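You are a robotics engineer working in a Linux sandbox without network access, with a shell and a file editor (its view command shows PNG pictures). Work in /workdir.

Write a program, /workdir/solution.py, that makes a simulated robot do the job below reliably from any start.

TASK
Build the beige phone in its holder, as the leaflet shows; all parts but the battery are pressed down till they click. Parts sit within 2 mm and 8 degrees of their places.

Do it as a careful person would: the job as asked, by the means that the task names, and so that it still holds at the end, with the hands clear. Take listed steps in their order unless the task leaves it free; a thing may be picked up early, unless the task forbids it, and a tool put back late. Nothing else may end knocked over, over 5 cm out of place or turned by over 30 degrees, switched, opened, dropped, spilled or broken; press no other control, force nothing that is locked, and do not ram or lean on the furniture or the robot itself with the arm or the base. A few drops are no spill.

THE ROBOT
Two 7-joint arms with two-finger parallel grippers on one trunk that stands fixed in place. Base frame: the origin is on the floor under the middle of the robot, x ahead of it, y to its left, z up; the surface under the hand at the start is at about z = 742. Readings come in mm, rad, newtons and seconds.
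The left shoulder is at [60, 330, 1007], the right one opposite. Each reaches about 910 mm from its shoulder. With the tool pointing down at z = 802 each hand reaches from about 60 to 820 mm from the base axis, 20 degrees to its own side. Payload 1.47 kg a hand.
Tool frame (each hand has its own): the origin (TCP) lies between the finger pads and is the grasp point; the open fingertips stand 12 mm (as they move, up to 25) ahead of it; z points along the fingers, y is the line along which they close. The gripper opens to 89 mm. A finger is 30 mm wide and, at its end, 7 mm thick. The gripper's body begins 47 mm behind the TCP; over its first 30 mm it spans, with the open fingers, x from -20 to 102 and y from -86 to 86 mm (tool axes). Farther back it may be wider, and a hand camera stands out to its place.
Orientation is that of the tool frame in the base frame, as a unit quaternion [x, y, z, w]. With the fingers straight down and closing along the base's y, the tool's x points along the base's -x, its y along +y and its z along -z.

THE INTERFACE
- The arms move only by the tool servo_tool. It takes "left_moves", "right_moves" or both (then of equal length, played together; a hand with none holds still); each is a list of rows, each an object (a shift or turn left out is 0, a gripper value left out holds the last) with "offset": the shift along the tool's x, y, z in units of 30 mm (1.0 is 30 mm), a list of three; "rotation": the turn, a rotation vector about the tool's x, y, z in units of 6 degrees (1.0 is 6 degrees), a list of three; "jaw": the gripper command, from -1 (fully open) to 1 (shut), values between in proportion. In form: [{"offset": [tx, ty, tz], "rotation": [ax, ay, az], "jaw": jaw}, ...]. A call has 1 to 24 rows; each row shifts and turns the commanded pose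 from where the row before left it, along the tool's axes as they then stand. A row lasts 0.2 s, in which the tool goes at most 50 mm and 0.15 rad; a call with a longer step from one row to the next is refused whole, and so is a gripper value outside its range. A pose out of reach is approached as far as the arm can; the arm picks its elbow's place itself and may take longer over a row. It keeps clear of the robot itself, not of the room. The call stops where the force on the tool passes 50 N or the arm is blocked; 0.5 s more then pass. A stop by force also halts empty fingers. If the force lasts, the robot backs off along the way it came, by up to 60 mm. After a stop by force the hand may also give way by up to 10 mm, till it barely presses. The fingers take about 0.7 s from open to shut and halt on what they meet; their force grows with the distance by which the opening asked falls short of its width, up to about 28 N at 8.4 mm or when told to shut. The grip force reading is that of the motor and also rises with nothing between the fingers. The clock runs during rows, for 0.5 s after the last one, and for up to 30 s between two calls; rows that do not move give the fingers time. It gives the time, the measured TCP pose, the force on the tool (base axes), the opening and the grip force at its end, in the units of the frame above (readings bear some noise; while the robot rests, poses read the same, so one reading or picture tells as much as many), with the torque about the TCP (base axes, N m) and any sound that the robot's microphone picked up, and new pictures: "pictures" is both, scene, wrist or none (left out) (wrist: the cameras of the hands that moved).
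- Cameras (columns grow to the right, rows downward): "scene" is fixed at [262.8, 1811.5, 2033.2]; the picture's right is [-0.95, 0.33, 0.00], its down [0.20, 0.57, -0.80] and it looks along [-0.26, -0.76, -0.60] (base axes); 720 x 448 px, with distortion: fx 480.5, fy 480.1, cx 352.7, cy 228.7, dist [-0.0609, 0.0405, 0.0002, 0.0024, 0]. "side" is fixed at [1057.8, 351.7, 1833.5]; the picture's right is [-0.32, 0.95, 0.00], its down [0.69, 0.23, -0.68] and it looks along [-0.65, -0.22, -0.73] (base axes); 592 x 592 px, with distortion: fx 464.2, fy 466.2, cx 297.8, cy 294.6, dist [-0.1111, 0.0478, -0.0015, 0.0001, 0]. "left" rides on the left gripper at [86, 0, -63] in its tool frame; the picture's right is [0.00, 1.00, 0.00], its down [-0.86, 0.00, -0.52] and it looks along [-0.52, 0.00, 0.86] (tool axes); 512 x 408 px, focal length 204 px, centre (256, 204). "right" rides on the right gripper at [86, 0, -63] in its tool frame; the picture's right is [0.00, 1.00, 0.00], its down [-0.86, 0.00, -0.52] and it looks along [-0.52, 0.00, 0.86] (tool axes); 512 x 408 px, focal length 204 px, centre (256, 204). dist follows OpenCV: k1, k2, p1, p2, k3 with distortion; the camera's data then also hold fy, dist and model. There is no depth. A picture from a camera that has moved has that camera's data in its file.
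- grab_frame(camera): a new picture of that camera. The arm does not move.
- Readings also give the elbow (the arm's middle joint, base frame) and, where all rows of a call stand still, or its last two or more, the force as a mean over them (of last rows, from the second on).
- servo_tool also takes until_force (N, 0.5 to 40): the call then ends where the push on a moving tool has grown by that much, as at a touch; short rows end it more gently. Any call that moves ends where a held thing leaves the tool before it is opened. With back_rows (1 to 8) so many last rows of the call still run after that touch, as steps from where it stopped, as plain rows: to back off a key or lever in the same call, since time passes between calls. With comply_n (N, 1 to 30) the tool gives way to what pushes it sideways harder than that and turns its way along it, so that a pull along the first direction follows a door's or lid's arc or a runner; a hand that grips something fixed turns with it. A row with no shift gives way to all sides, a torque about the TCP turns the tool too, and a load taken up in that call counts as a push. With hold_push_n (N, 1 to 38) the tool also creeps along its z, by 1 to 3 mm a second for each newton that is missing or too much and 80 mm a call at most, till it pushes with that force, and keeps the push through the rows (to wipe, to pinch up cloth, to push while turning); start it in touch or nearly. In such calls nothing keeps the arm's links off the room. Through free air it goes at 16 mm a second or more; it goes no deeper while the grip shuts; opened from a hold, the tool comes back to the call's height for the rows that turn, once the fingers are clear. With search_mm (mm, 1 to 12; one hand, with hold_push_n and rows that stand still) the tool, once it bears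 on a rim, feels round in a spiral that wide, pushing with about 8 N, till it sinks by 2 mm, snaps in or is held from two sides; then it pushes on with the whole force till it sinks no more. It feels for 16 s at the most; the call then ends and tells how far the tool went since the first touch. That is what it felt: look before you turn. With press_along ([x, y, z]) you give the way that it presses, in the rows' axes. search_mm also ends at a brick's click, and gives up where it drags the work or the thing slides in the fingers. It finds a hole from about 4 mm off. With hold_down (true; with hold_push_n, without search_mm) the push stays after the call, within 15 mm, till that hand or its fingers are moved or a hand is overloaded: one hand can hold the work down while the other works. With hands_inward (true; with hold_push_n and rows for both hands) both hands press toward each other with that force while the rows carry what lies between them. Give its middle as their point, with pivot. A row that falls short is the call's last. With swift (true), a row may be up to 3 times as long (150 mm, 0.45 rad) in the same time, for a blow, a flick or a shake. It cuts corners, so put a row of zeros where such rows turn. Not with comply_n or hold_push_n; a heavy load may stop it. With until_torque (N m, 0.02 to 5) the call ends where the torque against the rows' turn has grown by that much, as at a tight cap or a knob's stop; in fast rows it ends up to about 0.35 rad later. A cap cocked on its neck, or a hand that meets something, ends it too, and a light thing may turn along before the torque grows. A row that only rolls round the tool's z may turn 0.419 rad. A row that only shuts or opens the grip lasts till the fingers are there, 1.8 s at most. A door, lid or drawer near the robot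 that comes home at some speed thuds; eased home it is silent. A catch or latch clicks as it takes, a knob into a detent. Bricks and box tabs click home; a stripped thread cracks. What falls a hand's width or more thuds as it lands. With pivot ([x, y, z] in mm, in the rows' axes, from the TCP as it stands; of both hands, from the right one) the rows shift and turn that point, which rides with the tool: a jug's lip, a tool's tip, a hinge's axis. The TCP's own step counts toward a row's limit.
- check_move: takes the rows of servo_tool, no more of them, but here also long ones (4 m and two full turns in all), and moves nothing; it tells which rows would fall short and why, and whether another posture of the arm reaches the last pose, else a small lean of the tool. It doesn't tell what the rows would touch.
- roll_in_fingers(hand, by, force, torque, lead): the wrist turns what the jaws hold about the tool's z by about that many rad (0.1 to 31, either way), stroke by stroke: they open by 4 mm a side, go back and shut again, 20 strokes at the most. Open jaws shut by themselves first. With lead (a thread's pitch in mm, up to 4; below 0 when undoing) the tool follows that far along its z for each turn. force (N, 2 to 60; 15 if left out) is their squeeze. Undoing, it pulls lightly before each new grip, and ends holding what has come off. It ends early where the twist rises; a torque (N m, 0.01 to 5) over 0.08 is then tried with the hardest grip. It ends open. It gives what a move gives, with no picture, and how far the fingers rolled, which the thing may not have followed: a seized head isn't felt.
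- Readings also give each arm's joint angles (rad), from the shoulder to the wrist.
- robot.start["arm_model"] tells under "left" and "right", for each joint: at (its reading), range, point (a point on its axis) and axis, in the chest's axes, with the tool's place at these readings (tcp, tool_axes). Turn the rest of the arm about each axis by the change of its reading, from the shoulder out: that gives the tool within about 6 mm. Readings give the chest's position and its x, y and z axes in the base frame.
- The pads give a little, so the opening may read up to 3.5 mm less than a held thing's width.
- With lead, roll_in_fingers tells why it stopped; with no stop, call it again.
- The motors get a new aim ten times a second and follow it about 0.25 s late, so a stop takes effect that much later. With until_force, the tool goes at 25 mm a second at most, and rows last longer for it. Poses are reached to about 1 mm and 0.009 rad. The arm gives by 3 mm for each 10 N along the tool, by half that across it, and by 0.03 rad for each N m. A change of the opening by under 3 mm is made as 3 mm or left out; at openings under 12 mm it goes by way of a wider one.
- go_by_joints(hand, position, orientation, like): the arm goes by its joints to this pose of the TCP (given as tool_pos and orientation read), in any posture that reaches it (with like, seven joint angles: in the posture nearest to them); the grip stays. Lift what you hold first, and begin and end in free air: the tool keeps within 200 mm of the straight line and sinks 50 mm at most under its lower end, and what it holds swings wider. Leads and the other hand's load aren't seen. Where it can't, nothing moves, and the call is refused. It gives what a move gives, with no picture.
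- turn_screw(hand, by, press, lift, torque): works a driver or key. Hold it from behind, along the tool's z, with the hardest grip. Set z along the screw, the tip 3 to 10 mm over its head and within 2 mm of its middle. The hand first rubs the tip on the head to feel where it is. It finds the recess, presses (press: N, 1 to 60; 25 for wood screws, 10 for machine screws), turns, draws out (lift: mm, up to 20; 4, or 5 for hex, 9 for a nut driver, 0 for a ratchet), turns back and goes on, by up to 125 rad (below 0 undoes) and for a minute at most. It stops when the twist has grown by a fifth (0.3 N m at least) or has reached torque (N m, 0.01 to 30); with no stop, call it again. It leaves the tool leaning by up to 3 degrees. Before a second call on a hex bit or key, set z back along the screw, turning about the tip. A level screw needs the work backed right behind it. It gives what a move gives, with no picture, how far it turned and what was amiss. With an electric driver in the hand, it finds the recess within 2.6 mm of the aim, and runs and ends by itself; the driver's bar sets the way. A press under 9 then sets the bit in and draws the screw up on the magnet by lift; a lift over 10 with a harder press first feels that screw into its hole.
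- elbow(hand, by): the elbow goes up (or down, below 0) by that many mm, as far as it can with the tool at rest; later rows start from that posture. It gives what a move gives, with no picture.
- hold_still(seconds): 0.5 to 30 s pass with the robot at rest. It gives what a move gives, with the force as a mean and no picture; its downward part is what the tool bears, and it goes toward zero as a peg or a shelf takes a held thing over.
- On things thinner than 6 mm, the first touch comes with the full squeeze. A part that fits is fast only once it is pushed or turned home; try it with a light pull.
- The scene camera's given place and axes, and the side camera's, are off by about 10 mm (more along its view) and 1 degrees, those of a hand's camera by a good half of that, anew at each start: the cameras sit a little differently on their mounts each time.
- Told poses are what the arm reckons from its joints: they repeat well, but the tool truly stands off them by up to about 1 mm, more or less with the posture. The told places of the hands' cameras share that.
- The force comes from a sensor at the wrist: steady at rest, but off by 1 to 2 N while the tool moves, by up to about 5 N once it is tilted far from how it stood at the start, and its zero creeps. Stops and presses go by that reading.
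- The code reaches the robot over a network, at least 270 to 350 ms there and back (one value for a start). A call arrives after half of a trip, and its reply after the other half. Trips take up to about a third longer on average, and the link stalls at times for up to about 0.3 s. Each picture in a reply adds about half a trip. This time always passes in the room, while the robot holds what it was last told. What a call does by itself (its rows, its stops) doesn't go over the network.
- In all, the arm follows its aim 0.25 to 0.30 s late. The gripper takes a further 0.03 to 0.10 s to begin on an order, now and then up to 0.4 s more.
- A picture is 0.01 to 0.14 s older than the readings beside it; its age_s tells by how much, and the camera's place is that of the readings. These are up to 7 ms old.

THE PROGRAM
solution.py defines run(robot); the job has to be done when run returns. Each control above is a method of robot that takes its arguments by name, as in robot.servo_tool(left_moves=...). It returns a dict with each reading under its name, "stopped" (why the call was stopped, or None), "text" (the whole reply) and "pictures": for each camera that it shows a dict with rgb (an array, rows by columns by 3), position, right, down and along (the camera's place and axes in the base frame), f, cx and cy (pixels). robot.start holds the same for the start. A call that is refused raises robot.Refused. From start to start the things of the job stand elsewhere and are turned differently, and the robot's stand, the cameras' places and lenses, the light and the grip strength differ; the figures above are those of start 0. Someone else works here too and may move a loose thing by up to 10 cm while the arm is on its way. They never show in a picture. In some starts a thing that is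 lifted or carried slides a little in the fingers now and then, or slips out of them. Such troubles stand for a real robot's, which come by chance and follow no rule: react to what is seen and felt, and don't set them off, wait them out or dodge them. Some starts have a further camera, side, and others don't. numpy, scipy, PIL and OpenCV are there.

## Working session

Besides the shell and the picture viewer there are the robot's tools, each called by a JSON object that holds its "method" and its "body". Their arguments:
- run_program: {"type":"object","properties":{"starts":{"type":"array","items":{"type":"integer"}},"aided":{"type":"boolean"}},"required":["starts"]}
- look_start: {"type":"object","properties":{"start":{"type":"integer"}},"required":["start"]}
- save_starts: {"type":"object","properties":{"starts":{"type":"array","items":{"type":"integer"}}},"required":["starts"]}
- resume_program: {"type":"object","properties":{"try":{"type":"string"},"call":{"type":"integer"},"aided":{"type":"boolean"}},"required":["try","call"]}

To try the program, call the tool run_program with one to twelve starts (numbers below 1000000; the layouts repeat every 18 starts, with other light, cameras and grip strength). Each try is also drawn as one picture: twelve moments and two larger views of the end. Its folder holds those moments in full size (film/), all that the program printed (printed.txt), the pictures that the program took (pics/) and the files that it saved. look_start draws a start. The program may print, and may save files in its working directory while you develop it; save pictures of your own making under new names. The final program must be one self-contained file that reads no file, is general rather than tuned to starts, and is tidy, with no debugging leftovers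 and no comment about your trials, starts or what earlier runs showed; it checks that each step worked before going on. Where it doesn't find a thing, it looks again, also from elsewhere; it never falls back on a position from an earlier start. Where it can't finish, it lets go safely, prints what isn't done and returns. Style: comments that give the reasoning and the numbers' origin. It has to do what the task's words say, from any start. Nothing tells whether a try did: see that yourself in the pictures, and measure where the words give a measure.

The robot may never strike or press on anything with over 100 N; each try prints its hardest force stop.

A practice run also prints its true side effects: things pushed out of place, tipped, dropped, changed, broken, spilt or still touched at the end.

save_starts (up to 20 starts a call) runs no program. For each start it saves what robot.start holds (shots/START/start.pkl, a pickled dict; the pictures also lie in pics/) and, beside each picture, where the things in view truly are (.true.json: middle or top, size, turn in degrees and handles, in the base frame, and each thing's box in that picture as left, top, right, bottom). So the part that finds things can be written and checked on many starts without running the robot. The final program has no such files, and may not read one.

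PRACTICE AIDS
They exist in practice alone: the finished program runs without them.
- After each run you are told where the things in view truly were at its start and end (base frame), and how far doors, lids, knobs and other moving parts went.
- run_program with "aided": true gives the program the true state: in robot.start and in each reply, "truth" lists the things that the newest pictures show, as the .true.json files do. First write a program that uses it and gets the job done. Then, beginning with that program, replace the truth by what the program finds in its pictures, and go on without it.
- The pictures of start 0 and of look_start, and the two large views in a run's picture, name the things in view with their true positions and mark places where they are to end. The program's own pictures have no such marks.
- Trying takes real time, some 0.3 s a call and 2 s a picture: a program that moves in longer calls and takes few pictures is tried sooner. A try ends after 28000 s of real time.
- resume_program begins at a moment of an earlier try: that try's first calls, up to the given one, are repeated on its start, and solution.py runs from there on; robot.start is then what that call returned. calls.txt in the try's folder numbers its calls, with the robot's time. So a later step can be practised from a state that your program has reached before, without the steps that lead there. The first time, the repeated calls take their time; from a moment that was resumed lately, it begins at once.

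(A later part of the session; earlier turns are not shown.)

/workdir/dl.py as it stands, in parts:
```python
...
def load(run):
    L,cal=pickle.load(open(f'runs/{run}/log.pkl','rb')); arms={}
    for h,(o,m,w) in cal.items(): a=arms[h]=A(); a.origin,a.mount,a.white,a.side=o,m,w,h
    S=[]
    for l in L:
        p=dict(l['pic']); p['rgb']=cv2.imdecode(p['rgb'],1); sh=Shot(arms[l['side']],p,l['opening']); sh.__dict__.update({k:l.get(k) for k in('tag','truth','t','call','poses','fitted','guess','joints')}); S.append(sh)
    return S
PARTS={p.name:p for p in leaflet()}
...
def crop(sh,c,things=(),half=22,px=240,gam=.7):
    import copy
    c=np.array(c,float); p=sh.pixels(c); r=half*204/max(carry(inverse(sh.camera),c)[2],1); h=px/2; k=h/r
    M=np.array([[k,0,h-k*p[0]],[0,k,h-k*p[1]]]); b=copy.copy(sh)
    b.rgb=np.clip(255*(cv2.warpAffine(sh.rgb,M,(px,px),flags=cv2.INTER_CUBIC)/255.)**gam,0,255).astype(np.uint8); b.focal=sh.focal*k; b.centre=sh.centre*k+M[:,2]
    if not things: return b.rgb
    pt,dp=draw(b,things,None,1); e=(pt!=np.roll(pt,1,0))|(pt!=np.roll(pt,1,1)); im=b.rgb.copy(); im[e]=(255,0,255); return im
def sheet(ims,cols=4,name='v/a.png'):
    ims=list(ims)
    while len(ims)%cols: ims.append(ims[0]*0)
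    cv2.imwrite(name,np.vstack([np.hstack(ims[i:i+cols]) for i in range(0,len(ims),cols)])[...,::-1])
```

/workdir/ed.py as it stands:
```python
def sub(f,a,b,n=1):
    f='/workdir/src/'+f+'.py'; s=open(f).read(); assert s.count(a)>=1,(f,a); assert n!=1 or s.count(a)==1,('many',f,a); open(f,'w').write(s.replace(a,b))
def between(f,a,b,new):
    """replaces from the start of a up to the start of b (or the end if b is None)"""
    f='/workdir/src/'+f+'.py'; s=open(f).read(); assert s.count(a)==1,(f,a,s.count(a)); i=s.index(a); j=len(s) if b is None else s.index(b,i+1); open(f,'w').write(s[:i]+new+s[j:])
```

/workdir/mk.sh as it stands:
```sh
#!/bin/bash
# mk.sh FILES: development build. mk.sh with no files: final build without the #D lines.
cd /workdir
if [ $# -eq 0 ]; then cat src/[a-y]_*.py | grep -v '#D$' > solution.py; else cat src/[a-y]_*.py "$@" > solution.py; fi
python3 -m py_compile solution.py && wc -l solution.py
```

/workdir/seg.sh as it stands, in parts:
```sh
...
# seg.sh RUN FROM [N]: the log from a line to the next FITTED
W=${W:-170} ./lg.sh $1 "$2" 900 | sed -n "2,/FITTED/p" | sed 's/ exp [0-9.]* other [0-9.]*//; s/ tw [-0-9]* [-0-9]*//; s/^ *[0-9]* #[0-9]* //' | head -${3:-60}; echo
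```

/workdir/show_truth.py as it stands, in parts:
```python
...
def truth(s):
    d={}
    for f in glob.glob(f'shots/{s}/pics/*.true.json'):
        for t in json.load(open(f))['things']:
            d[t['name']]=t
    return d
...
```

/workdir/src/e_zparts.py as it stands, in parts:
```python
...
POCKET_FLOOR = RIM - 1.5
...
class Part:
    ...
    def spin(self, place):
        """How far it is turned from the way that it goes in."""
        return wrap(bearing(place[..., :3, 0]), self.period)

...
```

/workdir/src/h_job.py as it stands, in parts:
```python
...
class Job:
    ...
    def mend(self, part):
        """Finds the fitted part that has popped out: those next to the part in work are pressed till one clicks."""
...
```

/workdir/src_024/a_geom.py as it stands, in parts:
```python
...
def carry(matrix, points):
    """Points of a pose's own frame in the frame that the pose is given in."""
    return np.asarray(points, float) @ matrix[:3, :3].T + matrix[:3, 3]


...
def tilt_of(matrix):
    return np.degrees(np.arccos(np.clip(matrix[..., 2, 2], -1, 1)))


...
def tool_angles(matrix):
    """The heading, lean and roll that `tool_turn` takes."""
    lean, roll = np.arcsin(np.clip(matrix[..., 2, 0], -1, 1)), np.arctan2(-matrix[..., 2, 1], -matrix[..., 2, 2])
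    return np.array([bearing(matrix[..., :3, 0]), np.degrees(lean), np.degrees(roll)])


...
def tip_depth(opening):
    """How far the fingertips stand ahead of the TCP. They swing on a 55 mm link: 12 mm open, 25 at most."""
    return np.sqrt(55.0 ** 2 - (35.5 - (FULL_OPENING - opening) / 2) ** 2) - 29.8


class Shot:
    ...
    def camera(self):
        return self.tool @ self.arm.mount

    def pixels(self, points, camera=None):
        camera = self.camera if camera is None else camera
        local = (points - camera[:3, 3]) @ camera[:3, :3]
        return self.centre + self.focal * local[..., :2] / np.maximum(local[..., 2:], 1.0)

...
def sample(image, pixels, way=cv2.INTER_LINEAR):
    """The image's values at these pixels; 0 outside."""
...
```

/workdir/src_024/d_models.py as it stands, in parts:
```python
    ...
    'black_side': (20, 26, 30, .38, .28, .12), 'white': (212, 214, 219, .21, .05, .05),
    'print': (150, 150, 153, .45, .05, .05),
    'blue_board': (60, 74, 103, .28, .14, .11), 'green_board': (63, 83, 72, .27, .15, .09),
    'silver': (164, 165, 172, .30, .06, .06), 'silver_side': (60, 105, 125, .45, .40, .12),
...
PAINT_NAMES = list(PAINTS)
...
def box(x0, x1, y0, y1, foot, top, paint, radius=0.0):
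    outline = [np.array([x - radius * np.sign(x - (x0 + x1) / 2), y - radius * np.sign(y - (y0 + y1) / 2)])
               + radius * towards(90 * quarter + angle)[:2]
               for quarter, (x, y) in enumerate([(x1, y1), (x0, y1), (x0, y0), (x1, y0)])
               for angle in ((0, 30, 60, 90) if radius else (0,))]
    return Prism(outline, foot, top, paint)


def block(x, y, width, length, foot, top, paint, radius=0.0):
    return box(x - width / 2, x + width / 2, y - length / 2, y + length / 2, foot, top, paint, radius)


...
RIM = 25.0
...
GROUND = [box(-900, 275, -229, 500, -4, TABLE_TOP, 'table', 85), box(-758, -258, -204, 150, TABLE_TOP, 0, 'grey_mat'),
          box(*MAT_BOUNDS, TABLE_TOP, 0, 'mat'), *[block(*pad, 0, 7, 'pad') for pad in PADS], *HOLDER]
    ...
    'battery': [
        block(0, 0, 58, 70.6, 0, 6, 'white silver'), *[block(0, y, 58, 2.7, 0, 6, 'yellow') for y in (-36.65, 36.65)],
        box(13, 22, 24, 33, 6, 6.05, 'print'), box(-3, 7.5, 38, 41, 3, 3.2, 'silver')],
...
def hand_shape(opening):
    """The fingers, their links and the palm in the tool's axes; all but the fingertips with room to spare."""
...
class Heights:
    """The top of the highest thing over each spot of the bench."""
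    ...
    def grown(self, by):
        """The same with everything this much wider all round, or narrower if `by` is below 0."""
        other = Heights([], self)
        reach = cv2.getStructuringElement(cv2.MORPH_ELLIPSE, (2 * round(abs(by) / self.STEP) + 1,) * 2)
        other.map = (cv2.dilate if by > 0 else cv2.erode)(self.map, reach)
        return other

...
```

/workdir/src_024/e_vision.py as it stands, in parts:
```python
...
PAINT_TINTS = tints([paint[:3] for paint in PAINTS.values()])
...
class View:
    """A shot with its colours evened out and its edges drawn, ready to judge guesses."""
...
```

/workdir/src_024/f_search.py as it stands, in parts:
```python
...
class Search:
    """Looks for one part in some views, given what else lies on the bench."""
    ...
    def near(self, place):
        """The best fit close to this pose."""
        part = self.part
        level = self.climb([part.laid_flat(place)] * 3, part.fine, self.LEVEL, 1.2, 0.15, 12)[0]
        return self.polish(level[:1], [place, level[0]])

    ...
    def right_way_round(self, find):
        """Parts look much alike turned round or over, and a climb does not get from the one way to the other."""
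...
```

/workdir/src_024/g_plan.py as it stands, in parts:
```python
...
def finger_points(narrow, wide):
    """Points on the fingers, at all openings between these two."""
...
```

```bash
cd /workdir && cat src/e_vision.py src/f_search.py; cat dl.py
```

```text
# ---------------------------------------------------------------------------------------------
# Finding parts. A guess at a part's pose scores by how much better the part's paints explain the
# pixels that it covers than what is known to lie behind it, and by the contrast along its edges.
# ---------------------------------------------------------------------------------------------
RANDOM = np.random.default_rng(0)
ODD_COLOUR = -4.0   # log-likelihood of a colour that fits nothing: 1 pixel in 5, spread over all colours
FAINT_EDGE = 0.1    # squared slope of the faintest edge that matters (black on black); the grain's is 0.02
SHEEN = 5.25        # the lightness of a grey of 180, which the holder's sheen reaches
EDGE_WORTH = 6.0    # a millimetre of sharp edge counts as this much log-likelihood times mm2
EDGE_ZERO = np.array([0, 125, 0], np.float32)


def tints(rgb):
    """Lightness, red against green, and green against blue. The 10 keeps the grain of dark pixels in bounds."""
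    mix = np.array([[1 / 3, 1 / 3, 1 / 3], [1, -1, 0], [0, 1, -1]], np.float32)
    return np.log(np.asarray(rgb, np.float32) + 10) @ mix.T


PAINT_TINTS = tints([paint[:3] for paint in PAINTS.values()])
PAINT_SPREADS = np.array([paint[3:] for paint in PAINTS.values()], np.float32)
PAINT_PEAKS = -np.log(PAINT_SPREADS.prod(1)) - 2.6


def paint_fit(colours, paints):
    """Log-likelihood of the colours under these paints; Student's t, since blur and shadow stray far."""
    misses = (colours - PAINT_TINTS.take(paints, 0)) / PAINT_SPREADS.take(paints, 0)
    squares = np.einsum('...i,...i', misses, misses)
    return np.maximum(PAINT_PEAKS[paints] - 4.5 * np.log1p(squares / 6), ODD_COLOUR)


def spread_over(count):
    """Evenly scattered points in the unit square (the R2 sequence)."""
    return (0.5 + np.arange(count)[:, None] * np.array([0.7548777, 0.5698403])) % 1


SIGHT_LINES = np.array([np.sqrt(1 - (2 * v - 1) ** 2) * towards(137.508 * i) + (2 * v - 1) * UP
                        for i, v in enumerate((np.arange(300) + 0.5) / 300)], np.float32)


class Sketch:
    """About `count` points on the faces of some prisms, points on their edges, and from where each shows."""

    def __init__(self, prisms, count):
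        self.prisms = prisms
        size = np.ptp(np.concatenate([prism.corners for prism in prisms]), axis=0)
        spacing = np.sqrt((size[0] * size[1] + size[2] * (size[0] + size[1])) / count)
        faces = [face for prism in prisms for face in self.face_points(prism, spacing)]
        self.points, self.normals, self.areas, self.paints = map(np.array, zip(*faces))
        self.shown = self.showing(self.points + 0.02 * self.normals)
        used = self.shown.any(0)
        self.points, self.normals, self.areas = (values[used].astype(np.float32)
                                                 for values in (self.points, self.normals, self.areas))
        self.paints, self.shown = self.paints[used], self.shown[:, used]
        edges = [edge for prism in prisms for edge in self.edge_points(prism, 1.5 * spacing)]
        self.edges, self.runs, outside = (np.array(values, np.float32) for values in zip(*edges))
        self.edges_shown = self.showing(outside)
        corners = np.concatenate([prism.corners[::1 + len(prism.outline) // 8] for prism in prisms if prism.top - prism.foot > 0.3])
        self.hull = np.r_[corners, self.points[self.normals[:, 2] < 0][::2]].astype(np.float32)

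    @staticmethod
    def face_points(prism, spacing):
        low, size = prism.outline.min(0), np.ptp(prism.outline, axis=0)
        spots = low + size * spread_over(max(6, int(size.prod() / spacing ** 2)))
        area = size.prod() / len(spots)
        for spot in spots[(spots @ prism.normals[2:, :2].T <= prism.offsets[2:]).all(1)]:
            yield (*spot, prism.top), UP, area, prism.paints[0]
            yield (*spot, prism.foot), -UP, area, prism.paints[1]
        height = prism.top - prism.foot
        for i, (start, end) in enumerate(zip(prism.outline, np.roll(prism.outline, -1, 0)) if height > 0.5 else ()):
            area = np.linalg.norm(end - start) * height
            spots = spread_over(int(np.ceil(area / spacing ** 2 / 1.5)))
            for along, up in spots:
                yield ((*(start + along * (end - start)), prism.foot + up * height), prism.normals[2 + i],
                       area / len(spots), prism.paints[2 + i])

    @staticmethod
    def edge_points(prism, spacing):
        foot, top = prism.corners.reshape(2, -1, 3)
        lines = list(zip(top, np.roll(top, -1, 0)))
        if prism.top - prism.foot > 1.5:
            lines += list(zip(foot, np.roll(foot, -1, 0))) + (list(zip(foot, top)) if len(top) == 4 else [])
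        for start, end in lines:
            count = int(np.ceil(np.linalg.norm(end - start) / spacing))
            for along in (np.arange(count) + 0.5) / count:
                point = start + along * (end - start)
                yield point, (end - start) / count, point + 0.01 * np.sign(point - prism.corners.mean(0))

    def showing(self, points):
        return np.array([np.all([np.isinf(prism.cast(points, line[None])[0]) for prism in self.prisms], 0)
                         for line in SIGHT_LINES])


class View:
    """A shot with its colours evened out and its edges drawn, ready to judge guesses."""

    def __init__(self, shot):
        self.shot, self.camera = shot, shot.camera
        rgb = shot.rgb * shot.arm.white
        paint, depth = draw(shot, [(BENCH, np.eye(4)), (hand_shape(shot.opening), shot.tool)])
        self.bare = paint, depth + 1.2  # the frame is drawn without its pockets, and what sits in them has to show
        self.behind = np.pad(tints(rgb * (125 / self.light(rgb))[..., None]), ((0, 0), (0, 0), (0, 1)))
        self.colours = self.behind[..., :3]  # the fourth channel tells how well what is known explains them
        # The edge map is the colours' structure tensor at twice the size, each edge scaled to a peak near 1.
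        fine = cv2.resize(cv2.GaussianBlur(np.sqrt(rgb + 10), (0, 0), 0.6), None, fx=2, fy=2,
                          interpolation=cv2.INTER_CUBIC)
        across, down = (cv2.Sobel(fine, cv2.CV_32F, *order, scale=0.25) for order in ((1, 0), (0, 1)))
        tensor = np.dstack([np.einsum('...i,...i', a, b) for a, b in ((across, across), (across, down), (down, down))])
        peak = cv2.dilate(tensor[..., 0] + tensor[..., 2], np.ones((5, 5)))
        tensor *= (0.5 / (peak + FAINT_EDGE) + 0.5 / (peak + 2))[..., None]
        self.edges = np.rint(250 * tensor + EDGE_ZERO).astype(np.uint8)  # bytes, since a survey holds many views
        # The holder's black plate shines in any grey, so grey and black parts on it show by their edges alone.
        holder = np.isin(paint, [PAINT_NAMES.index(name) for name in ('holder', 'holder_side', 'black_side')])
        holder = cv2.resize(cv2.dilate(holder.astype(np.float32), np.ones((3, 3))), rgb.shape[1::-1])
        self.murk = holder * (self.colours[..., 0] < SHEEN) * (np.abs(self.colours[..., 1:]).max(-1) < 0.25)
        self.depth = self.plain = None

    def edges_at(self, pixels):
        return (sample(self.edges, 2 * pixels + 0.5) - EDGE_ZERO) / 250

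    def light(self, rgb):
        """The mat's green near each pixel, which tells how brightly that part of the picture is lit."""
        small = cv2.resize(rgb, self.bare[0].shape[::-1], interpolation=cv2.INTER_AREA)
        mat = ((self.bare[0] == PAINT_NAMES.index('mat')) & is_mat_blue(small)).astype(np.float32)
        green = np.log(small[..., 1] + 1) * mat
        mean = (green.sum() + np.log(125)) / (mat.sum() + 1)
        near = (cv2.GaussianBlur(green, (0, 0), 12) + 0.02 * mean) / (cv2.GaussianBlur(mat, (0, 0), 12) + 0.02)
        return cv2.resize(np.exp(near).astype(np.float32), rgb.shape[1::-1])

    def expect(self, things):
        """Sets what is known to lie on the bench, as (prisms, pose) pairs."""
        paint, depth = draw(self.shot, things, self.bare)
        size, near = self.colours.shape[1::-1], np.ones((3, 3), np.uint8)
        # The drawing may be a pixel or two off, so the neighbouring paints may explain a pixel too.
        self.behind[..., 3] = np.max([paint_fit(self.colours, cv2.resize(paints, size, interpolation=cv2.INTER_NEAREST))
                                      for paints in (paint, cv2.erode(paint, near), cv2.dilate(paint, near))], 0)
        # Nothing is known of the room beyond the table, so it counts as hidden.
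        self.depth = cv2.resize(depth * (depth < 1000), size, interpolation=cv2.INTER_NEAREST)
        self.plain = cv2.resize((cv2.erode(paint, near) == cv2.dilate(paint, near)).astype(np.float32), size)

    def project(self, places, points):
        """For each pose and point its pixel, its depth, and whether nothing known hides it."""
        local = places[:, :3, :3] @ points.T + places[:, :3, 3:]
        depth = np.maximum(local[:, 2], 1)
        pixels = np.stack([local[:, i] * self.shot.focal / depth + self.shot.centre[i] for i in (0, 1)], -1)
        return pixels, depth, depth < sample(self.depth, pixels, cv2.INTER_NEAREST) + 1.0

    def score(self, sketch, poses):
        """For each pose, what its faces' colours and its edges say for it, in log-likelihood times mm2."""
        places = (inverse(self.camera) @ poses).astype(np.float32)
        eyes = -np.einsum('hji,hj->hi', places[:, :3, :3], places[:, :3, 3])
        lines = (eyes @ SIGHT_LINES.T).argmax(1)
        shown = sketch.shown[lines]
        used = shown.any(0)
        points, normals = sketch.points[used], sketch.normals[used]
        pixels, depth, free = self.project(places, points)
        facing = (eyes @ normals.T - (points * normals).sum(1)) / np.linalg.norm(eyes, axis=1)[:, None]
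        areas = np.maximum(facing, 0) * sketch.areas[used] * (shown[:, used] & free)
        seen = sample(self.behind, pixels)
        own = paint_fit(seen[..., :3], as_lit(sketch.paints[used], poses[:, 2, :3] @ normals.T))
        colour = areas * (own - seen[..., 3]) * (1 - sample(self.murk, pixels))
        pixels, depth, free = self.project(places, sketch.edges)
        runs = places[:, :3, :3] @ sketch.runs.T
        across, down = ((runs[:, i] - runs[:, 2] * (pixels[..., i] - self.shot.centre[i]) / self.shot.focal)
                        * (sketch.edges_shown[lines] & free) for i in (0, 1))
        tensor = self.edges_at(pixels)
        lengths = np.hypot(across, down)
        contrast = tensor[..., 0] * down ** 2 - 2 * tensor[..., 1] * across * down + tensor[..., 2] * across ** 2
        news = 0.3 + 0.7 * sample(self.plain, pixels)  # an edge where a known thing has one says little
        by_chance = 0.2 - 0.12 * sample(self.murk, pixels)  # the contrast that an edge in the wrong place has
        return colour.sum(1) + EDGE_WORTH * (news * (contrast / (lengths + 1e-6) - by_chance * lengths)).sum(1)


def is_mat_blue(rgb):
    red, green, blue = np.moveaxis(rgb.astype(np.float32), -1, 0)
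    return (red < 0.55 * green) & (green > 0.68 * blue) & (blue > 0.9 * green) & (blue > 45)


SEARCH_LOW, SEARCH_HIGH = np.array([-288, -235]), np.array([285, 200])  # the mat and a few cm round it
SURE_SCORE = 1.5  # parts score 4 to 8 on the mat, and about 2 on the frame or the holder; bare ground scores under 1


class Search:
    """Looks for one part in some views, given what else lies on the bench."""
    LEVEL = np.array([1, 1, 0.3, 0, 0, 1])  # which of x, y, z and the turns about them a climb may change
    FREE = np.ones(6)
    FLOOR = Heights([(GROUND + [block(0, 0, 58, 146, 20, RIM, 'frame')], np.eye(4))]).grown(-1)  # without the overhang
    LEANS = Rotation.from_rotvec([towards(way) * tilt for way in range(0, 360, 30) for tilt in (15, 30, 45)],
                                 degrees=True).as_matrix()

    def __init__(self, part, views, things):
        self.part, self.views = part, views
        self.heights = Heights(things, BARE_BENCH).grown(1)
        self.coarse = max(1.5, part.size[:2].min() / 8)
        for view in views:
            view.expect(things)

    def settled(self, poses, sketch):
        """The poses raised out of the bench, or lowered till they lie on something."""
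        least, most = (-heights.gaps(poses, sketch.hull) for heights in (self.FLOOR, self.heights))
        return shifted(poses, np.clip(0, least - 0.3, most + 0.3)[:, None] * UP)

    def shares(self, poses, count):
        """How much each view counts for each pose: the `count` nearest that have it in sight."""
        middles = poses[:, :3, :3] @ self.part.middle + poses[:, :3, 3]
        ring = self.part.size[:2].mean() / 2 * towards(np.arange(0, 360, 72)) + 3 * UP
        shares = []
        for view in self.views:
            in_sight = view.project(inverse(view.camera) @ poses_of(np.eye(3), middles), ring)[2].mean(1)
            line = view.camera[:3, 3] - middles
            shares.append(in_sight ** 3 * 1e4 * line[:, 2] / np.linalg.norm(line, axis=1) ** 3)
        shares = np.array(shares)
        shares *= shares >= np.sort(shares, 0)[-min(count, len(shares))]
        return shares / (shares.sum(0) + 0.01)

    def raw_scores(self, poses, shares, sketch):
        total = np.zeros(len(poses))
        for view, share in zip(self.views, shares):
            for chunk in np.array_split(np.flatnonzero(share > 0), 1 + np.count_nonzero(share) // 2000):
                if len(chunk):
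                    total[chunk] += share[chunk] * view.score(sketch, poses[chunk])
        return total

    def scores(self, poses, shares, sketch):
        """The scores for each mm2 of the part's outline, so that they mean much the same for all parts."""
        total = self.raw_scores(poses, shares, sketch)
        middles = poses[:, :3, :3] @ self.part.middle + poses[:, :3, 3]
        # On the holder's plate, what would score as well a little further along is only the holder's own edges.
        on = on_plate(middles) & self.part.small
        along = np.eye(3)[(np.abs(middles[on, 1]) < 80).astype(int)] * (self.part.size.max() + 3)
        beside = [self.raw_scores(shifted(poses[on], way * along), shares[:, on], sketch) for way in (-1, 1)]
        total[on] -= np.maximum(np.mean(beside, 0), 0)
        total[on] *= 0.5 + 0.5 * np.abs(poses[on, 2, 2])  # those edges look most like a part on its side
        return total / self.part.area

    def climb(self, poses, sketch, freedom, first, last, rounds, tries=16):
        """Improves each pose by random steps that shrink from `first` to `last` mm. The best comes first."""
        poses = self.settled(np.array(poses), sketch)
        shares = self.shares(poses, 3)
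        scores, index = self.scores(poses, shares, sketch), np.arange(len(poses))
        levers = np.r_[1, 1, 1, 2 / np.array([self.part.size[1], self.part.size[0], self.part.size[:2].max()])]
        for step in np.geomspace(first, last, rounds):
            count = len(poses) * tries
            steps = RANDOM.normal(size=(count, 6)) * step * freedom * levers * (RANDOM.random((count, 6)) < 0.6)
            tried = np.repeat(poses, tries, 0)
            tilts = Rotation.from_rotvec(steps[:, 3:] * (1, 1, 0)).as_matrix()
            turned = Rotation.from_rotvec(steps[:, 3:] * UP).as_matrix() @ tried[:, :3, :3] @ tilts
            tried[:, :3, 3] += steps[:, :3] + (tried[:, :3, :3] - turned) @ self.part.middle
            tried[:, :3, :3] = turned
            tried = self.settled(tried, sketch)
            gained = self.scores(tried, np.repeat(shares, tries, 1), sketch).reshape(-1, tries)
            better = gained.max(1) > scores
            poses[better] = tried[index * tries + gained.argmax(1)][better]
            scores = np.maximum(scores, gained.max(1))
        order = np.argsort(-scores)
        return poses[order], scores[order]

    def spots(self, low, high):
        """The points between these bounds round which the views show most of the part's paints, unexplained."""
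        step, width = 2.0, self.part.size[:2].min()
        grid = np.concatenate(np.meshgrid(*map(np.arange, low, high, (step, step)), [0.0]), -1)
        grid[..., 2] = self.heights.at(grid) + 3
        gains, weights = np.zeros((2, *grid.shape[:2]), np.float32)
        for view in self.views:
            pixels, _, free = view.project(inverse(view.camera)[None], grid.reshape(-1, 3))
            weight = free.reshape(gains.shape) * (150 / np.linalg.norm(grid - view.camera[:3, 3], axis=-1)) ** 6
            used = weight > 0.03
            pixels = pixels[0, used.ravel()]
            seen = sample(view.behind, pixels)
            own = np.max([paint_fit(seen[:, :3], paint) for paint in self.part.paints], 0)
            edge = view.edges_at(pixels)[:, ::2].sum(1) * sample(view.plain, pixels)
            murk = sample(view.murk, pixels)
            gains[used] += weight[used] * (np.maximum(own - seen[:, 3], 0) * (1 - murk) + 8 * edge * ((own > 0) | (murk > 0)))
            weights[used] += weight[used]
        gains /= weights + 0.01
        line = np.ones((1, int(self.part.size.max() / step + 7) | 1))  # what is much longer than the part is not the part
        gains -= np.maximum(*(cv2.morphologyEx(gains, cv2.MORPH_OPEN, each) for each in (line, line.T)))
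        # Taking off the wider surroundings, and sharpening the peaks, keeps large things from crowding the part out.
        patch = cv2.GaussianBlur(gains, (0, 0), width / step / 4) - 0.7 * cv2.GaussianBlur(gains, (0, 0), width / step)
        patch = 2 * patch - cv2.dilate(patch, np.ones((int(width / step) | 1,) * 2))
        stride = max(1, round(width / step / 5))
        patch, grid = patch[::stride, ::stride].ravel(), grid[::stride, ::stride].reshape(-1, 3)
        best = np.argsort(-patch)[:300]
        return grid[best[patch[best] > 0.2]]

    def guesses(self, spots, turns):
        return poses_of(turns, spots[:, None] - turns @ self.part.middle)

    def best_apart(self, poses, scores, count):
        """The best poses that differ from each other."""
        kept, least = [], self.part.size[:2].min() / 3
        for candidate in poses[np.argsort(-scores)[:40 * count]]:
            if len(kept) < count and all(self.part.apart(candidate, other) > least for other in kept):
                kept.append(candidate)
        return np.array(kept)

    def polish(self, level, leaning):
        """The best of these level and these leaning poses, fitted finely, and its score."""
        part = self.part
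        leaning = self.climb(leaning, part.fine, self.FREE, 1.0, 0.15, 16, 24)[0][0]
        # The free climb often ends level too, and nearer to the truth.
        level, level_scores = self.climb([*level, part.laid_flat(leaning)], part.finest, self.LEVEL, 0.5, 0.1, 10)
        leaning, leaning_scores = self.climb([leaning], part.finest, self.FREE, 0.5, 0.1, 14, 24)
        if leaning_scores[0] > level_scores[0] + 2 * part.size[:2].sum() / part.area:  # by chance it gains less
            return Find(leaning[0], leaning_scores[0])
        return Find(level[0], level_scores[0])

    def near(self, place):
        """The best fit close to this pose."""
        part = self.part
        level = self.climb([part.laid_flat(place)] * 3, part.fine, self.LEVEL, 1.2, 0.15, 12)[0]
        return self.polish(level[:1], [place, level[0]])

    def within(self, low, high):
        """The best fit between these bounds, lying in any way."""
        part, spots = self.part, self.spots(low, high)
        if not len(spots):
            return NOT_FOUND
        poses = self.settled(self.guesses(spots, part.lies), part.rough)
        poses = self.best_apart(poses, self.scores(poses, self.shares(poses, 2), part.rough), 24)
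        poses = self.best_apart(*self.climb(poses, part.rough, self.LEVEL, self.coarse, 0.7, 8), 6)
        level = self.climb(poses, part.fine, self.LEVEL, 0.8, 0.15, 10)[0]
        # A part may also lean on something, any way round.
        poses = np.concatenate([self.guesses(carry(each, [part.middle]), self.LEANS @ each[:3, :3]) for each in level[:4]])
        poses = np.r_[level[:2], self.climb(poses, part.rough, self.LEVEL, self.coarse, 1.0, 2, 8)[0][:14]]
        return self.polish(level[:2], self.climb(poses, part.rough, self.FREE, self.coarse, 0.6, 10)[0][:4])

    def anywhere(self):
        """The best fit on the bench. Behind the mat the leaflet's pictures look like parts, so that comes last."""
        find = self.within(SEARCH_LOW, (SEARCH_HIGH[0], MAT_BOUNDS[3]))
        if find.score < 2 * SURE_SCORE:
            behind = self.within((SEARCH_LOW[0], MAT_BOUNDS[3]), SEARCH_HIGH)
            find = max(find, behind._replace(score=behind.score / 2), key=lambda each: each.score)
        return find

    def candidates(self):
        """Fits at several places, the likeliest first."""
        best = self.anywhere()
        if best.score > 2 * SURE_SCORE:
            yield best
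        # On a thing of its own colour a part hardly scores, but it still makes a patch that nothing explains.
        finds, places = [best], []
        for spot in self.spots(SEARCH_LOW, (SEARCH_HIGH[0], MAT_BOUNDS[3]))[:, :2]:
            if len(places) < 8 and all(np.linalg.norm(spot - place) > 25 for place in places):
                places.append(spot)
                finds.append(self.within(spot - 15, spot + 15))
        yield from sorted((find for find in finds if find.score > SURE_SCORE / 5),
                          key=lambda find: -find.score * (2 + find.pose[2, 2]))  # most parts lie upright

    def mark_contrast(self, place):
        """By how much the part's mark differs in lightness from the ring round it, in the view that shows it best."""
        x, y, radius = self.part.mark[:3]
        ring = towards(np.arange(0, 360, 20))
        points = (x, y, self.part.size[2]) + radius * np.concatenate([share * ring for share in (0.3, 0.6, 1.3, 1.55)])
        contrasts = [0.0]
        for view in self.views:
            camera = inverse(place) @ view.camera
            pixels, _, free = view.project(inverse(camera)[None], points)
            if camera[2, 3] > 0.5 * np.linalg.norm(camera[:3, 3]) and free.all():
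                inner, outer = sample(view.behind, pixels)[..., 0].reshape(2, -1)
                contrasts.append(abs(inner.mean() - np.median(outer)))
        return max(contrasts)

    def right_way_round(self, find):
        """Parts look much alike turned round or over, and a climb does not get from the one way to the other."""
        part = self.part

        def best_turned(place, axis, *angles):
            twins = place @ pose(None, part.middle) @ poses_of(turn(axis, angles), np.zeros(3)) @ pose(None, -part.middle)
            poses, scores = self.climb(twins, part.finest, self.LEVEL, 0.8, 0.1, 14)
            return Find(poses[0], scores[0])

        if abs(find.pose[2, 2]) < 0.7:
            return find
        if part.period == 360:
            find = best_turned(find.pose, 'z', 0, 90, 180, 270)
        if part.mark:
            twin = best_turned(find.pose, part.mark.axis, 180)
            # No mark in sight speaks for the side that would not show one.
            own, other = (self.mark_contrast(each.pose) if each.pose[2, 2] > 0 else part.mark.least for each in (find, twin))
            self.debug = [round(float(own), 2), round(float(other), 2)]  #D
            if other > own and other >= part.mark.least:
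                return twin
        return find


"""Loads the dev log of a run: shots with the job's state."""
from fake import *
class A: pass
def load(run):
    L,cal=pickle.load(open(f'runs/{run}/log.pkl','rb')); arms={}
    for h,(o,m,w) in cal.items(): a=arms[h]=A(); a.origin,a.mount,a.white,a.side=o,m,w,h
    S=[]
    for l in L:
        p=dict(l['pic']); p['rgb']=cv2.imdecode(p['rgb'],1); sh=Shot(arms[l['side']],p,l['opening']); sh.__dict__.update({k:l.get(k) for k in('tag','truth','t','call','poses','fitted','guess','joints')}); S.append(sh)
    return S
PARTS={p.name:p for p in leaflet()}
def true_pose(sh,n):
    t=sh.truth[n]; P=inverse(sh.arm.origin)@pose(turn('z',t['yaw']),t['centre']); P[2,3]-=PARTS[n].size[2]/2; return P
def crop(sh,c,things=(),half=22,px=240,gam=.7):
    import copy
    c=np.array(c,float); p=sh.pixels(c); r=half*204/max(carry(inverse(sh.camera),c)[2],1); h=px/2; k=h/r
    M=np.array([[k,0,h-k*p[0]],[0,k,h-k*p[1]]]); b=copy.copy(sh)
    b.rgb=np.clip(255*(cv2.warpAffine(sh.rgb,M,(px,px),flags=cv2.INTER_CUBIC)/255.)**gam,0,255).astype(np.uint8); b.focal=sh.focal*k; b.centre=sh.centre*k+M[:,2]
    if not things: return b.rgb
    pt,dp=draw(b,things,None,1); e=(pt!=np.roll(pt,1,0))|(pt!=np.roll(pt,1,1)); im=b.rgb.copy(); im[e]=(255,0,255); return im
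def sheet(ims,cols=4,name='v/a.png'):
    ims=list(ims)
    while len(ims)%cols: ims.append(ims[0]*0)
    cv2.imwrite(name,np.vstack([np.hstack(ims[i:i+cols]) for i in range(0,len(ims),cols)])[...,::-1])
```

```bash
cd /workdir && export OMP_NUM_THREADS=1 OPENBLAS_NUM_THREADS=1; grep -h "MOVE earpiece.*goal \[14.5" runs/02[1246]_*/out.txt | sed 's/.*MOVE earpiece//; s/pick \[[^]]*\]//; s/tw [-0-9]* [-0-9]*//; s/  */ /g'; cat > t51.py <<'EOF'
from dl import *
ims=[]
for run in ('024_start23','026_start23'):
    S=load(run)
    sh=[s for s in S if s.tag=='down:earpiece'][-1]
    print(run, sh.call, sh.opening, tool_angles(sh.tool), carry(sh.tool,[(0,0,tip_depth(8))]), sh.truth['main board'], sh.truth['earpiece'])
    F=carry(sh.tool,finger_points(8,8)); print(F[F[:,2].argmin()], F[:55].min(0),F[:55].max(0))
    ims.append(crop(sh,(16,64,27),half=28,px=480))
    ims.append(crop(sh,(16,64,27),[(PARTS[n].prisms,PARTS[n].seat) for n in ('main board','front camera')]+[(hand_shape(8),sh.tool),(PARTS['earpiece'].prisms,sh.guess)],half=28,px=480))
sheet(ims,2)
EOF
python3 t51.py
```

```text
 left cost 1.05 w 8 put [180. 0. -0.] tip [-1.5 0. 1.5] goal [14.5 69.5 26.3] 0
 right cost 5.1 w 16 put [90. 24. -0.] tip [0. 9.8 6.3] goal [14.5 69.5 27.8] 0
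 right cost 1.69 w 8 put [180. 6. -0.] tip [-4.5 0. 2.5] goal [14.5 69.5 26.8] 0
 left cost 0.97 w 8 put [180. 0. -0.] tip [-1.5 0. 1.5] goal [14.5 69.5 26.3] 0
 right cost 1.75 w 8 put [180. 6. -0.] tip [ 0.1 -0. 2. ] goal [14.5 69.5 27.2] 0
 right cost 0.97 w 8 put [180. 0. -0.] tip [-1.5 0. 1.5] goal [14.5 69.5 26.3] 0
 right cost 1.58 w 8 put [180. 6. -0.] tip [-6. 0. 2.6] goal [14.5 69.5 26.7] 0
 right cost 5.84 w 8 put [180. 0. -0.] tip [ 7.5 -0. 3. ] goal [14.5 69.5 25. ] 0
 right cost 3.58 w 8 put [180. 6. -0.] tip [ 6. -0. 2.6] goal [14.5 69.5 26.7] 0
 left cost 0.97 w 8 put [180. 0. -0.] tip [-1.5 0. 1.5] goal [14.5 69.5 26.3] 0
 right cost 1.17 w 8 put [180. 0. -0.] tip [-1.5 0. 1.5] goal [14.5 69.5 26.3] 0
 right cost 0.97 w 8 put [180. 0. -0.] tip [-1.5 0. 1.5] goal [14.5 69.5 26.3] 0
 left cost 0.97 w 8 put [180. 0. -0.] tip [ 1.5 -0. 1.5] goal [14.5 69.5 26.3] 0
 right cost 1.47 w 8 put [180. 3. -0.] tip [-9. 0. 2.] goal [14.5 69.5 26.6] 0
 right cost 5.15 w 16 put [90. 24. -0.] tip [0. 9.8 6.3] goal [14.5 69.5 27.8] 0
 right cost 0.97 w 8 put [180. 0. -0.] tip [-1.5 0. 1.5] goal [14.5 69.5 26.3] 0
 right cost 0.97 w 8 put [180. 0. -0.] tip [ 1.5 -0. 1.5] goal [14.5 69.5 26.3] 0
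 right cost 0.97 w 8 put [180. 0. -0.] tip [ 1.5 -0. 1.5] goal [14.5 69.5 26.3] 0
 right cost 1.73 w 8 put [180. 6. -0.] tip [ 4.5 -0. 2.5] goal [14.5 69.5 26.8] 0
 right cost 0.97 w 8 put [180. 0. -0.] tip [-1.5 0. 1.5] goal [14.5 69.5 26.3] 0
 right cost 0.97 w 8 put [180. 0. -0.] tip [ 1.5 -0. 1.5] goal [14.5 69.5 26.3] 0
 right cost 0.97 w 8 put [180. 0. -0.] tip [ 1.5 -0. 1.5] goal [14.5 69.5 26.3] 0
 left cost 0.97 w 8 put [180. 0. -0.] tip [ 1.5 -0. 1.5] goal [14.5 69.5 26.3] 0
 left cost 0.97 w 8 put [180. 0. -0.] tip [-1.5 0. 1.5] goal [14.5 69.5 26.3] 0
 right cost 0.97 w 8 put [180. 0. -0.] tip [-1.5 0. 1.5] goal [14.5 69.5 26.3] 0
 left cost 0.97 w 8 put [180. 0. -0.] tip [-1.5 0. 1.5] goal [14.5 69.5 26.3] 0
 right cost 0.97 w 8 put [180. 0. -0.] tip [-1.5 0. 1.5] goal [14.5 69.5 26.3] 0
 right cost 1.73 w 8 put [180. 6. -0.] tip [-4.5 0. 2.5] goal [14.5 69.5 26.8] 0
 right cost 0.97 w 8 put [180. 0. -0.] tip [-1.5 0. 1.5] goal [14.5 69.5 26.3] 0
024_start23 315 8.0 [180.    5.7   0.2] [[ 9.1 70.9 28. ]] {'name': 'new main board', 'centre': [694.0, 14.0, 768.0], 'size': [44.0, 31.0, 4.0], 'yaw': -135.0, 'tilt': 0, 'foot_top_z': [765.0, 770.0], 't': 685.7} {'name': 'earpiece', 'centre': [707.0, -7.0, 771.0], 'size': [16.0, 8.0, 5.0], 'yaw': -135.0, 'tilt': 1, 'foot_top_z': [768.0, 773.0], 't': 685.7}
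[24.  81.9 26.5] [-5.8 74.9 26.5] [24.  81.9 29.5]
026_start23 345 8.0 [179.8   6.    0.3] [[10.1 70.3 30.4]] {'name': 'new main board', 'centre': [693.0, 15.0, 769.0], 'size': [44.0, 31.0, 4.0], 'yaw': -136.0, 'tilt': 0, 'foot_top_z': [767.0, 771.0], 't': 731.1} {'name': 'earpiece', 'centre': [707.0, -7.0, 773.0], 'size': [16.0, 8.0, 5.0], 'yaw': -135.0, 'tilt': 0, 'foot_top_z': [770.0, 775.0], 't': 731.1}
[25.1 81.2 28.7] [-4.8 74.2 28.7] [25.1 81.3 31.9]
```

View /workdir/v/a.png

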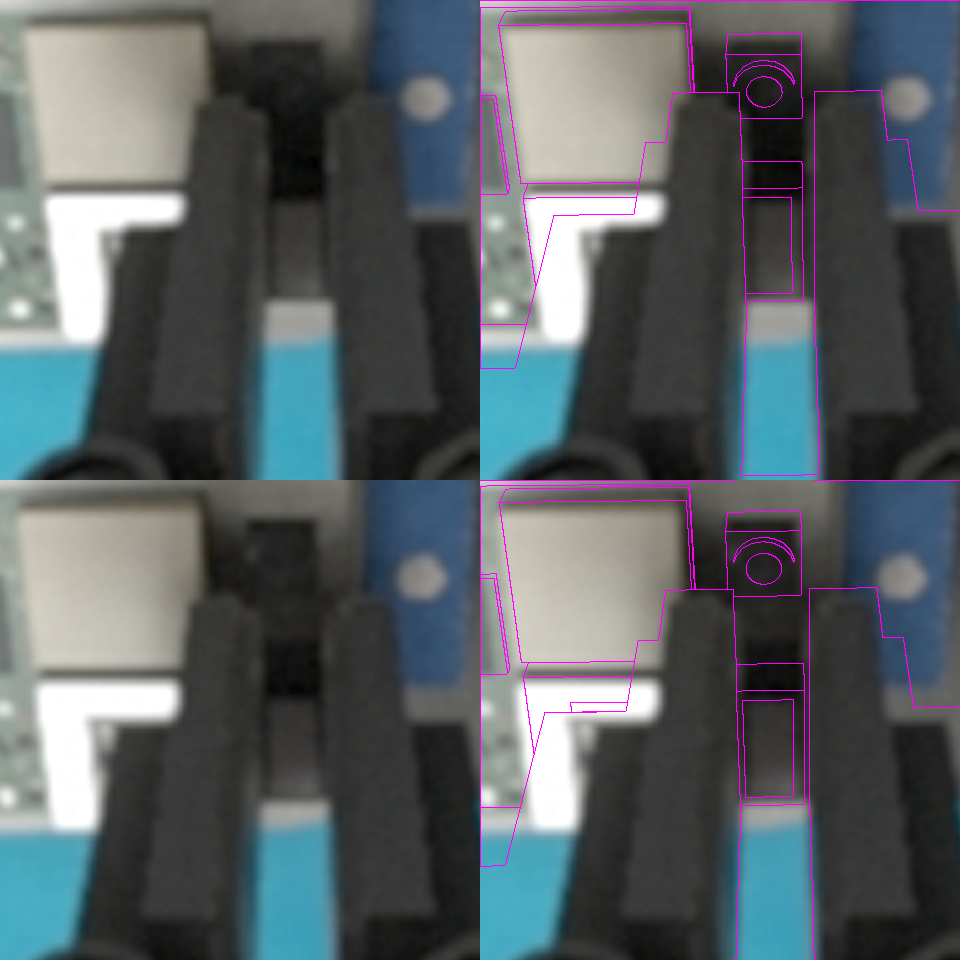

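```bash
cd /workdir && export OMP_NUM_THREADS=1 OPENBLAS_NUM_THREADS=1
cat > t52.py <<'EOF'
from dl import *
ims=[]
for run in ('026_start0','026_start4','024_start32'):
    S=load(run); i=[k for k,s in enumerate(S) if s.tag=='down:battery'][-1]
    for sh in S[i+1:i+3]:
        print(run,sh.tag,sh.call,sh.camera[:3,3])
        ims.append(crop(sh,(0,-11,27),half=60,px=330,gam=1))
        v=View(sh)
        for n,pt in (('top',(-10,-20,29.5)),('yellow',(0,-47.6,29.5)),('frame',(-33,-20,25)),('frame2',(0,-53,25))):
            t=sample(v.behind,sh.pixels(np.array([pt],float)))[0,:3]; print('   ',n,t.round(2).tolist(),sample(sh.rgb,sh.pixels(np.array([pt],float)))[0],end='')
        print()
print({n:PAINT_TINTS[PAINT_NAMES.index(n)].round(2).tolist() for n in('white','frame','yellow')})
sheet([ims[k] for k in (0,2,4,1,3,5)],3)
EOF
python3 t52.py
```

```text
026_start0 battery 581 [ -2.8 -26.3 126.2]
    top [5.420000076293945, -0.009999999776482582, -0.03999999910593033] [245 232 203]    yellow [4.909999847412109, 0.05999999865889549, 1.0800000429153442] [225 197  50]    frame [5.079999923706055, -0.0, -0.009999999776482582] [155 145 123]    frame2 [0.0, 0.0, 0.0] [0 0 0]
026_start0 battery 584 [-46.2  -9.8  81.3]
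    top [5.130000114440918, -0.009999999776482582, -0.029999999329447746] [186 175 151]    yellow [4.880000114440918, 0.05999999865889549, 0.7900000214576721] [198 173  61]    frame [4.96999979019165, -0.009999999776482582, -0.009999999776482582] [158 149 127]    frame2 [5.079999923706055, -0.009999999776482582, -0.03999999910593033] [174 163 143]
026_start4 battery 574 [ -5.1 -26.8 128.2]
    top [5.46999979019165, -0.019999999552965164, -0.03999999910593033] [197 199 189]    yellow [4.940000057220459, 0.07000000029802322, 1.090000033378601] [180 166  45]    frame [5.079999923706055, -0.009999999776482582, -0.009999999776482582] [124 124 114]    frame2 [5.210000038146973, -0.0, -0.0] [155 154 141]
026_start4 battery 577 [-8.1 30.1 97.7]
    top [5.119999885559082, 0.009999999776482582, -0.009999999776482582] [127 124 115]    yellow [4.989999771118164, 0.05000000074505806, 0.5199999809265137] [162 153  80]    frame [4.710000038146973, 0.009999999776482582, 0.009999999776482582] [59 57 52]    frame2 [5.019999980926514, 0.03999999910593033, 0.41999998688697815] [161 152  89]
024_start32 battery 487 [ -2.    6.2 128.8]
    top [5.329999923706055, -0.009999999776482582, -0.019999999552965164] [194 203 199]    yellow [4.679999828338623, 0.07999999821186066, 0.6800000071525574] [152 146  65]    frame [5.130000114440918, 0.009999999776482582, 0.009999999776482582] [106 108 103]    frame2 [4.730000019073486, 0.019999999552965164, 0.029999999329447746] [122 124 115]
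024_start32 battery 489 [-11.9  53.   82.7]
    top [5.349999904632568, -0.009999999776482582, -0.029999999329447746] [208 218 216]    yellow [4.849999904632568, 0.03999999910593033, 0.4000000059604645] [164 163 102]    frame [5.010000228881836, -0.0, -0.009999999776482582] [120 125 121]    frame2 [5.269999980926514, 0.009999999776482582, 0.11999999731779099] [224 229 194]
{'white': [5.420000076293945, -0.009999999776482582, -0.019999999552965164], 'frame': [5.010000228881836, 0.0, -0.009999999776482582], 'yellow': [4.980000019073486, 0.05999999865889549, 0.8899999856948853]}
```

View /workdir/v/a.png

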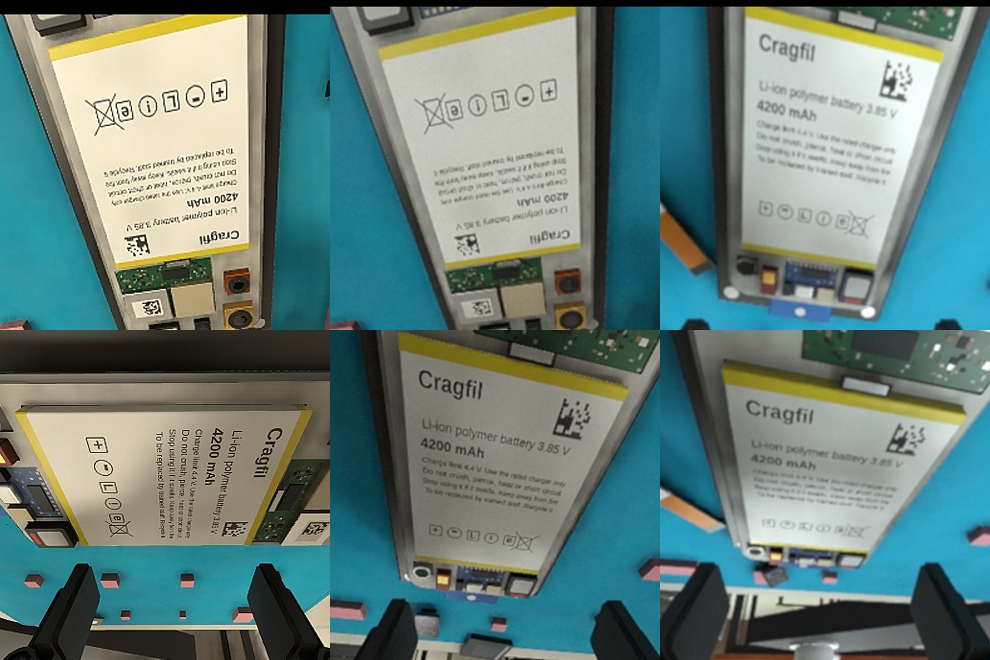

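```bash
cd /workdir && export OMP_NUM_THREADS=1 OPENBLAS_NUM_THREADS=1; cat > t53.py <<'EOF'
from dl import *
import glob
log=lambda *a:None
for run in sys.argv[1:]:
    try: S=load(run)
    except Exception: continue
    i=[k for k,s in enumerate(S) if s.tag=='down:battery']
    if not i: continue
    i=i[-1]; p=PARTS['battery']
    def look(shots,P,absent=False):
        sh=shots[0]; things=[(PARTS[n].prisms,Q) for n,Q in sh.poses.items() if Q is not None and n!='battery']
        s=Search(p,[View(x) for x in shots],things); f=s.near(P)
        return s.right_way_round(f) if not absent else f
    f=look(S[i+1:i+3],p.rest)
    mb=[k for k,s in enumerate(S) if s.tag=='down:main board'][-1]
    g=look(S[mb+1:mb+3],p.rest,True)
    j=[k for k,s in enumerate(S) if s.tag=='battery'][0]
    h=look(S[j:j+2],S[j].poses['battery'])
    print(run,'in',(f.pose-p.seat)[:3,3],f'{p.spin(f.pose):.1f} t{tilt_of(f.pose):.1f} s {f.score:.2f} | absent {g.score:.2f} | mat {h.score:.1f}',(h.pose-S[j].poses['battery'])[:3,3],flush=True)
EOF
R1="026_start0 026_start4 026_start13 026_start23 024_start22 024_start23"; R2="024_start31 024_start32 024_start34 024_start35 024_start43 024_start56"
./mk.sh dev.py; (python3 t53.py $R1 > v/o1 & python3 t53.py $R2 > v/o2; wait; cat v/o1 v/o2)
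python3 - <<'EOF'
from ed import *
sub('d_models',"    'print': (150, 150, 153, .45, .05, .05),\n","    'print': (150, 150, 153, .45, .05, .05), 'label': (185, 186, 190, .30, .05, .05),\n")
sub('d_models',"block(0, 0, 58, 70.6, 0, 6, 'white silver')","block(0, 0, 58, 70.6, 0, 6, 'label silver')")
sub('f_search',"""    FLOOR = Heights([(GROUND + [block(0, 0, 58, 146, 20, RIM, 'frame')], np.eye(4))]).grown(-1)  # without the overhang
""","""    # The lowest that a part may lie: the frame without its overhang, and with the battery's pocket.
    FLOOR = Heights([(GROUND + [box(-29, 29, *along, 20, top, 'frame') for along, top in (
        ((-73, -50), RIM), ((-50, 28), POCKET_FLOOR), ((28, 73), RIM))], np.eye(4))]).grown(-1)
""")
EOF
./mk.sh dev.py; (python3 t53.py $R1 > v/o1 & python3 t53.py $R2 > v/o2; wait; cat v/o1 v/o2)
```

```text
2086 solution.py
026_start0 in [-0.5  0.9  1.2] 0.1 t0.0 s -0.11 | absent -0.56 | mat 5.6 [-0.5 -0.1 -0. ]
026_start4 in [0.5 0.2 1.2] 0.0 t0.0 s 0.61 | absent -0.95 | mat 5.9 [-0.1  0.1 -0. ]
026_start13 in [-0.8  0.4  1.2] 0.1 t0.0 s 0.62 | absent -0.57 | mat 6.6 [-0.1  0.1 -0. ]
026_start23 in [1.2 0.5 1.2] 0.3 t0.0 s 0.91 | absent -1.11 | mat 7.3 [-0.2 -0.3 -0. ]
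024_start22 in [0.8 0.1 1.2] 0.1 t0.0 s 0.58 | absent -0.82 | mat 6.7 [-0.5 -0.3 -0. ]
024_start23 in [0.7 0.5 1.2] 0.0 t0.0 s 0.79 | absent -0.71 | mat 7.2 [ 0.3 -0.1 -0. ]
024_start31 in [-1.4  0.3  1.2] 0.4 t0.0 s 0.47 | absent -0.42 | mat 6.5 [-0.1  0.  -0. ]
024_start32 in [1.1 0.5 1.2] 0.0 t0.0 s 0.37 | absent -0.81 | mat 6.7 [0.1 0.  0. ]
024_start34 in [-0.9  0.   1.2] -0.2 t0.0 s 0.48 | absent -0.40 | mat 5.9 [-0.3 -0.  -0. ]
024_start35 in [0.1 1.  1.2] 0.0 t0.0 s 1.02 | absent -0.83 | mat 6.3 [ 0.1 -0.   0. ]
024_start43 in [0.8 0.2 1.2] -0.2 t0.0 s 0.40 | absent -0.89 | mat 6.1 [ 0.2 -0.3  0. ]
024_start56 in [-0.3 -0.7  1.2] 0.3 t0.0 s 0.68 | absent -1.00 | mat 6.9 [-0.1  0.4 -0. ]
2088 solution.py
026_start0 in [-0.1  0.3 -0.3] -0.0 t0.0 s 0.47 | absent -0.71 | mat 5.5 [-0.5 -0.1 -0. ]
026_start4 in [-0.   0.  -0.3] -0.1 t0.0 s 0.92 | absent -0.78 | mat 5.7 [-0.1  0.1 -0. ]
026_start13 in [ 0.2  0.2 -0.3] -0.3 t0.0 s 0.96 | absent -0.41 | mat 6.4 [-0.1  0.1 -0. ]
026_start23 in [ 0.6  0.  -0.3] 0.3 t0.0 s 1.09 | absent -0.71 | mat 6.9 [-0.2 -0.3 -0. ]
024_start22 in [ 0.3 -0.3 -0.3] 0.1 t0.0 s 0.93 | absent -0.88 | mat 6.4 [-0.5 -0.2 -0. ]
024_start23 in [ 0.2  0.1 -0.3] -0.1 t0.0 s 1.04 | absent -0.70 | mat 6.8 [ 0.2 -0.1 -0. ]
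024_start31 in [-0.3  0.1 -0.3] -0.0 t0.0 s 0.87 | absent -0.62 | mat 6.3 [-0.1  0.  -0. ]
024_start32 in [ 0.5 -0.2 -0.3] 0.0 t0.0 s 0.73 | absent -0.73 | mat 6.4 [ 0.1  0.  -0. ]
024_start34 in [-0.2 -0.4 -0.3] 0.0 t0.0 s 0.89 | absent -0.69 | mat 5.8 [-0.4 -0.1  0. ]
024_start35 in [-0.4  0.1 -0.3] -0.1 t0.0 s 1.17 | absent -0.96 | mat 6.0 [0.3 0.  0. ]
024_start43 in [ 0.5 -0.1 -0.3] -0.2 t0.0 s 0.80 | absent -0.71 | mat 5.9 [ 0.2 -0.3 -0. ]
024_start56 in [-0.2 -0.  -0.3] -0.0 t0.0 s 0.98 | absent -0.67 | mat 6.7 [-0.   0.4  0. ]
```

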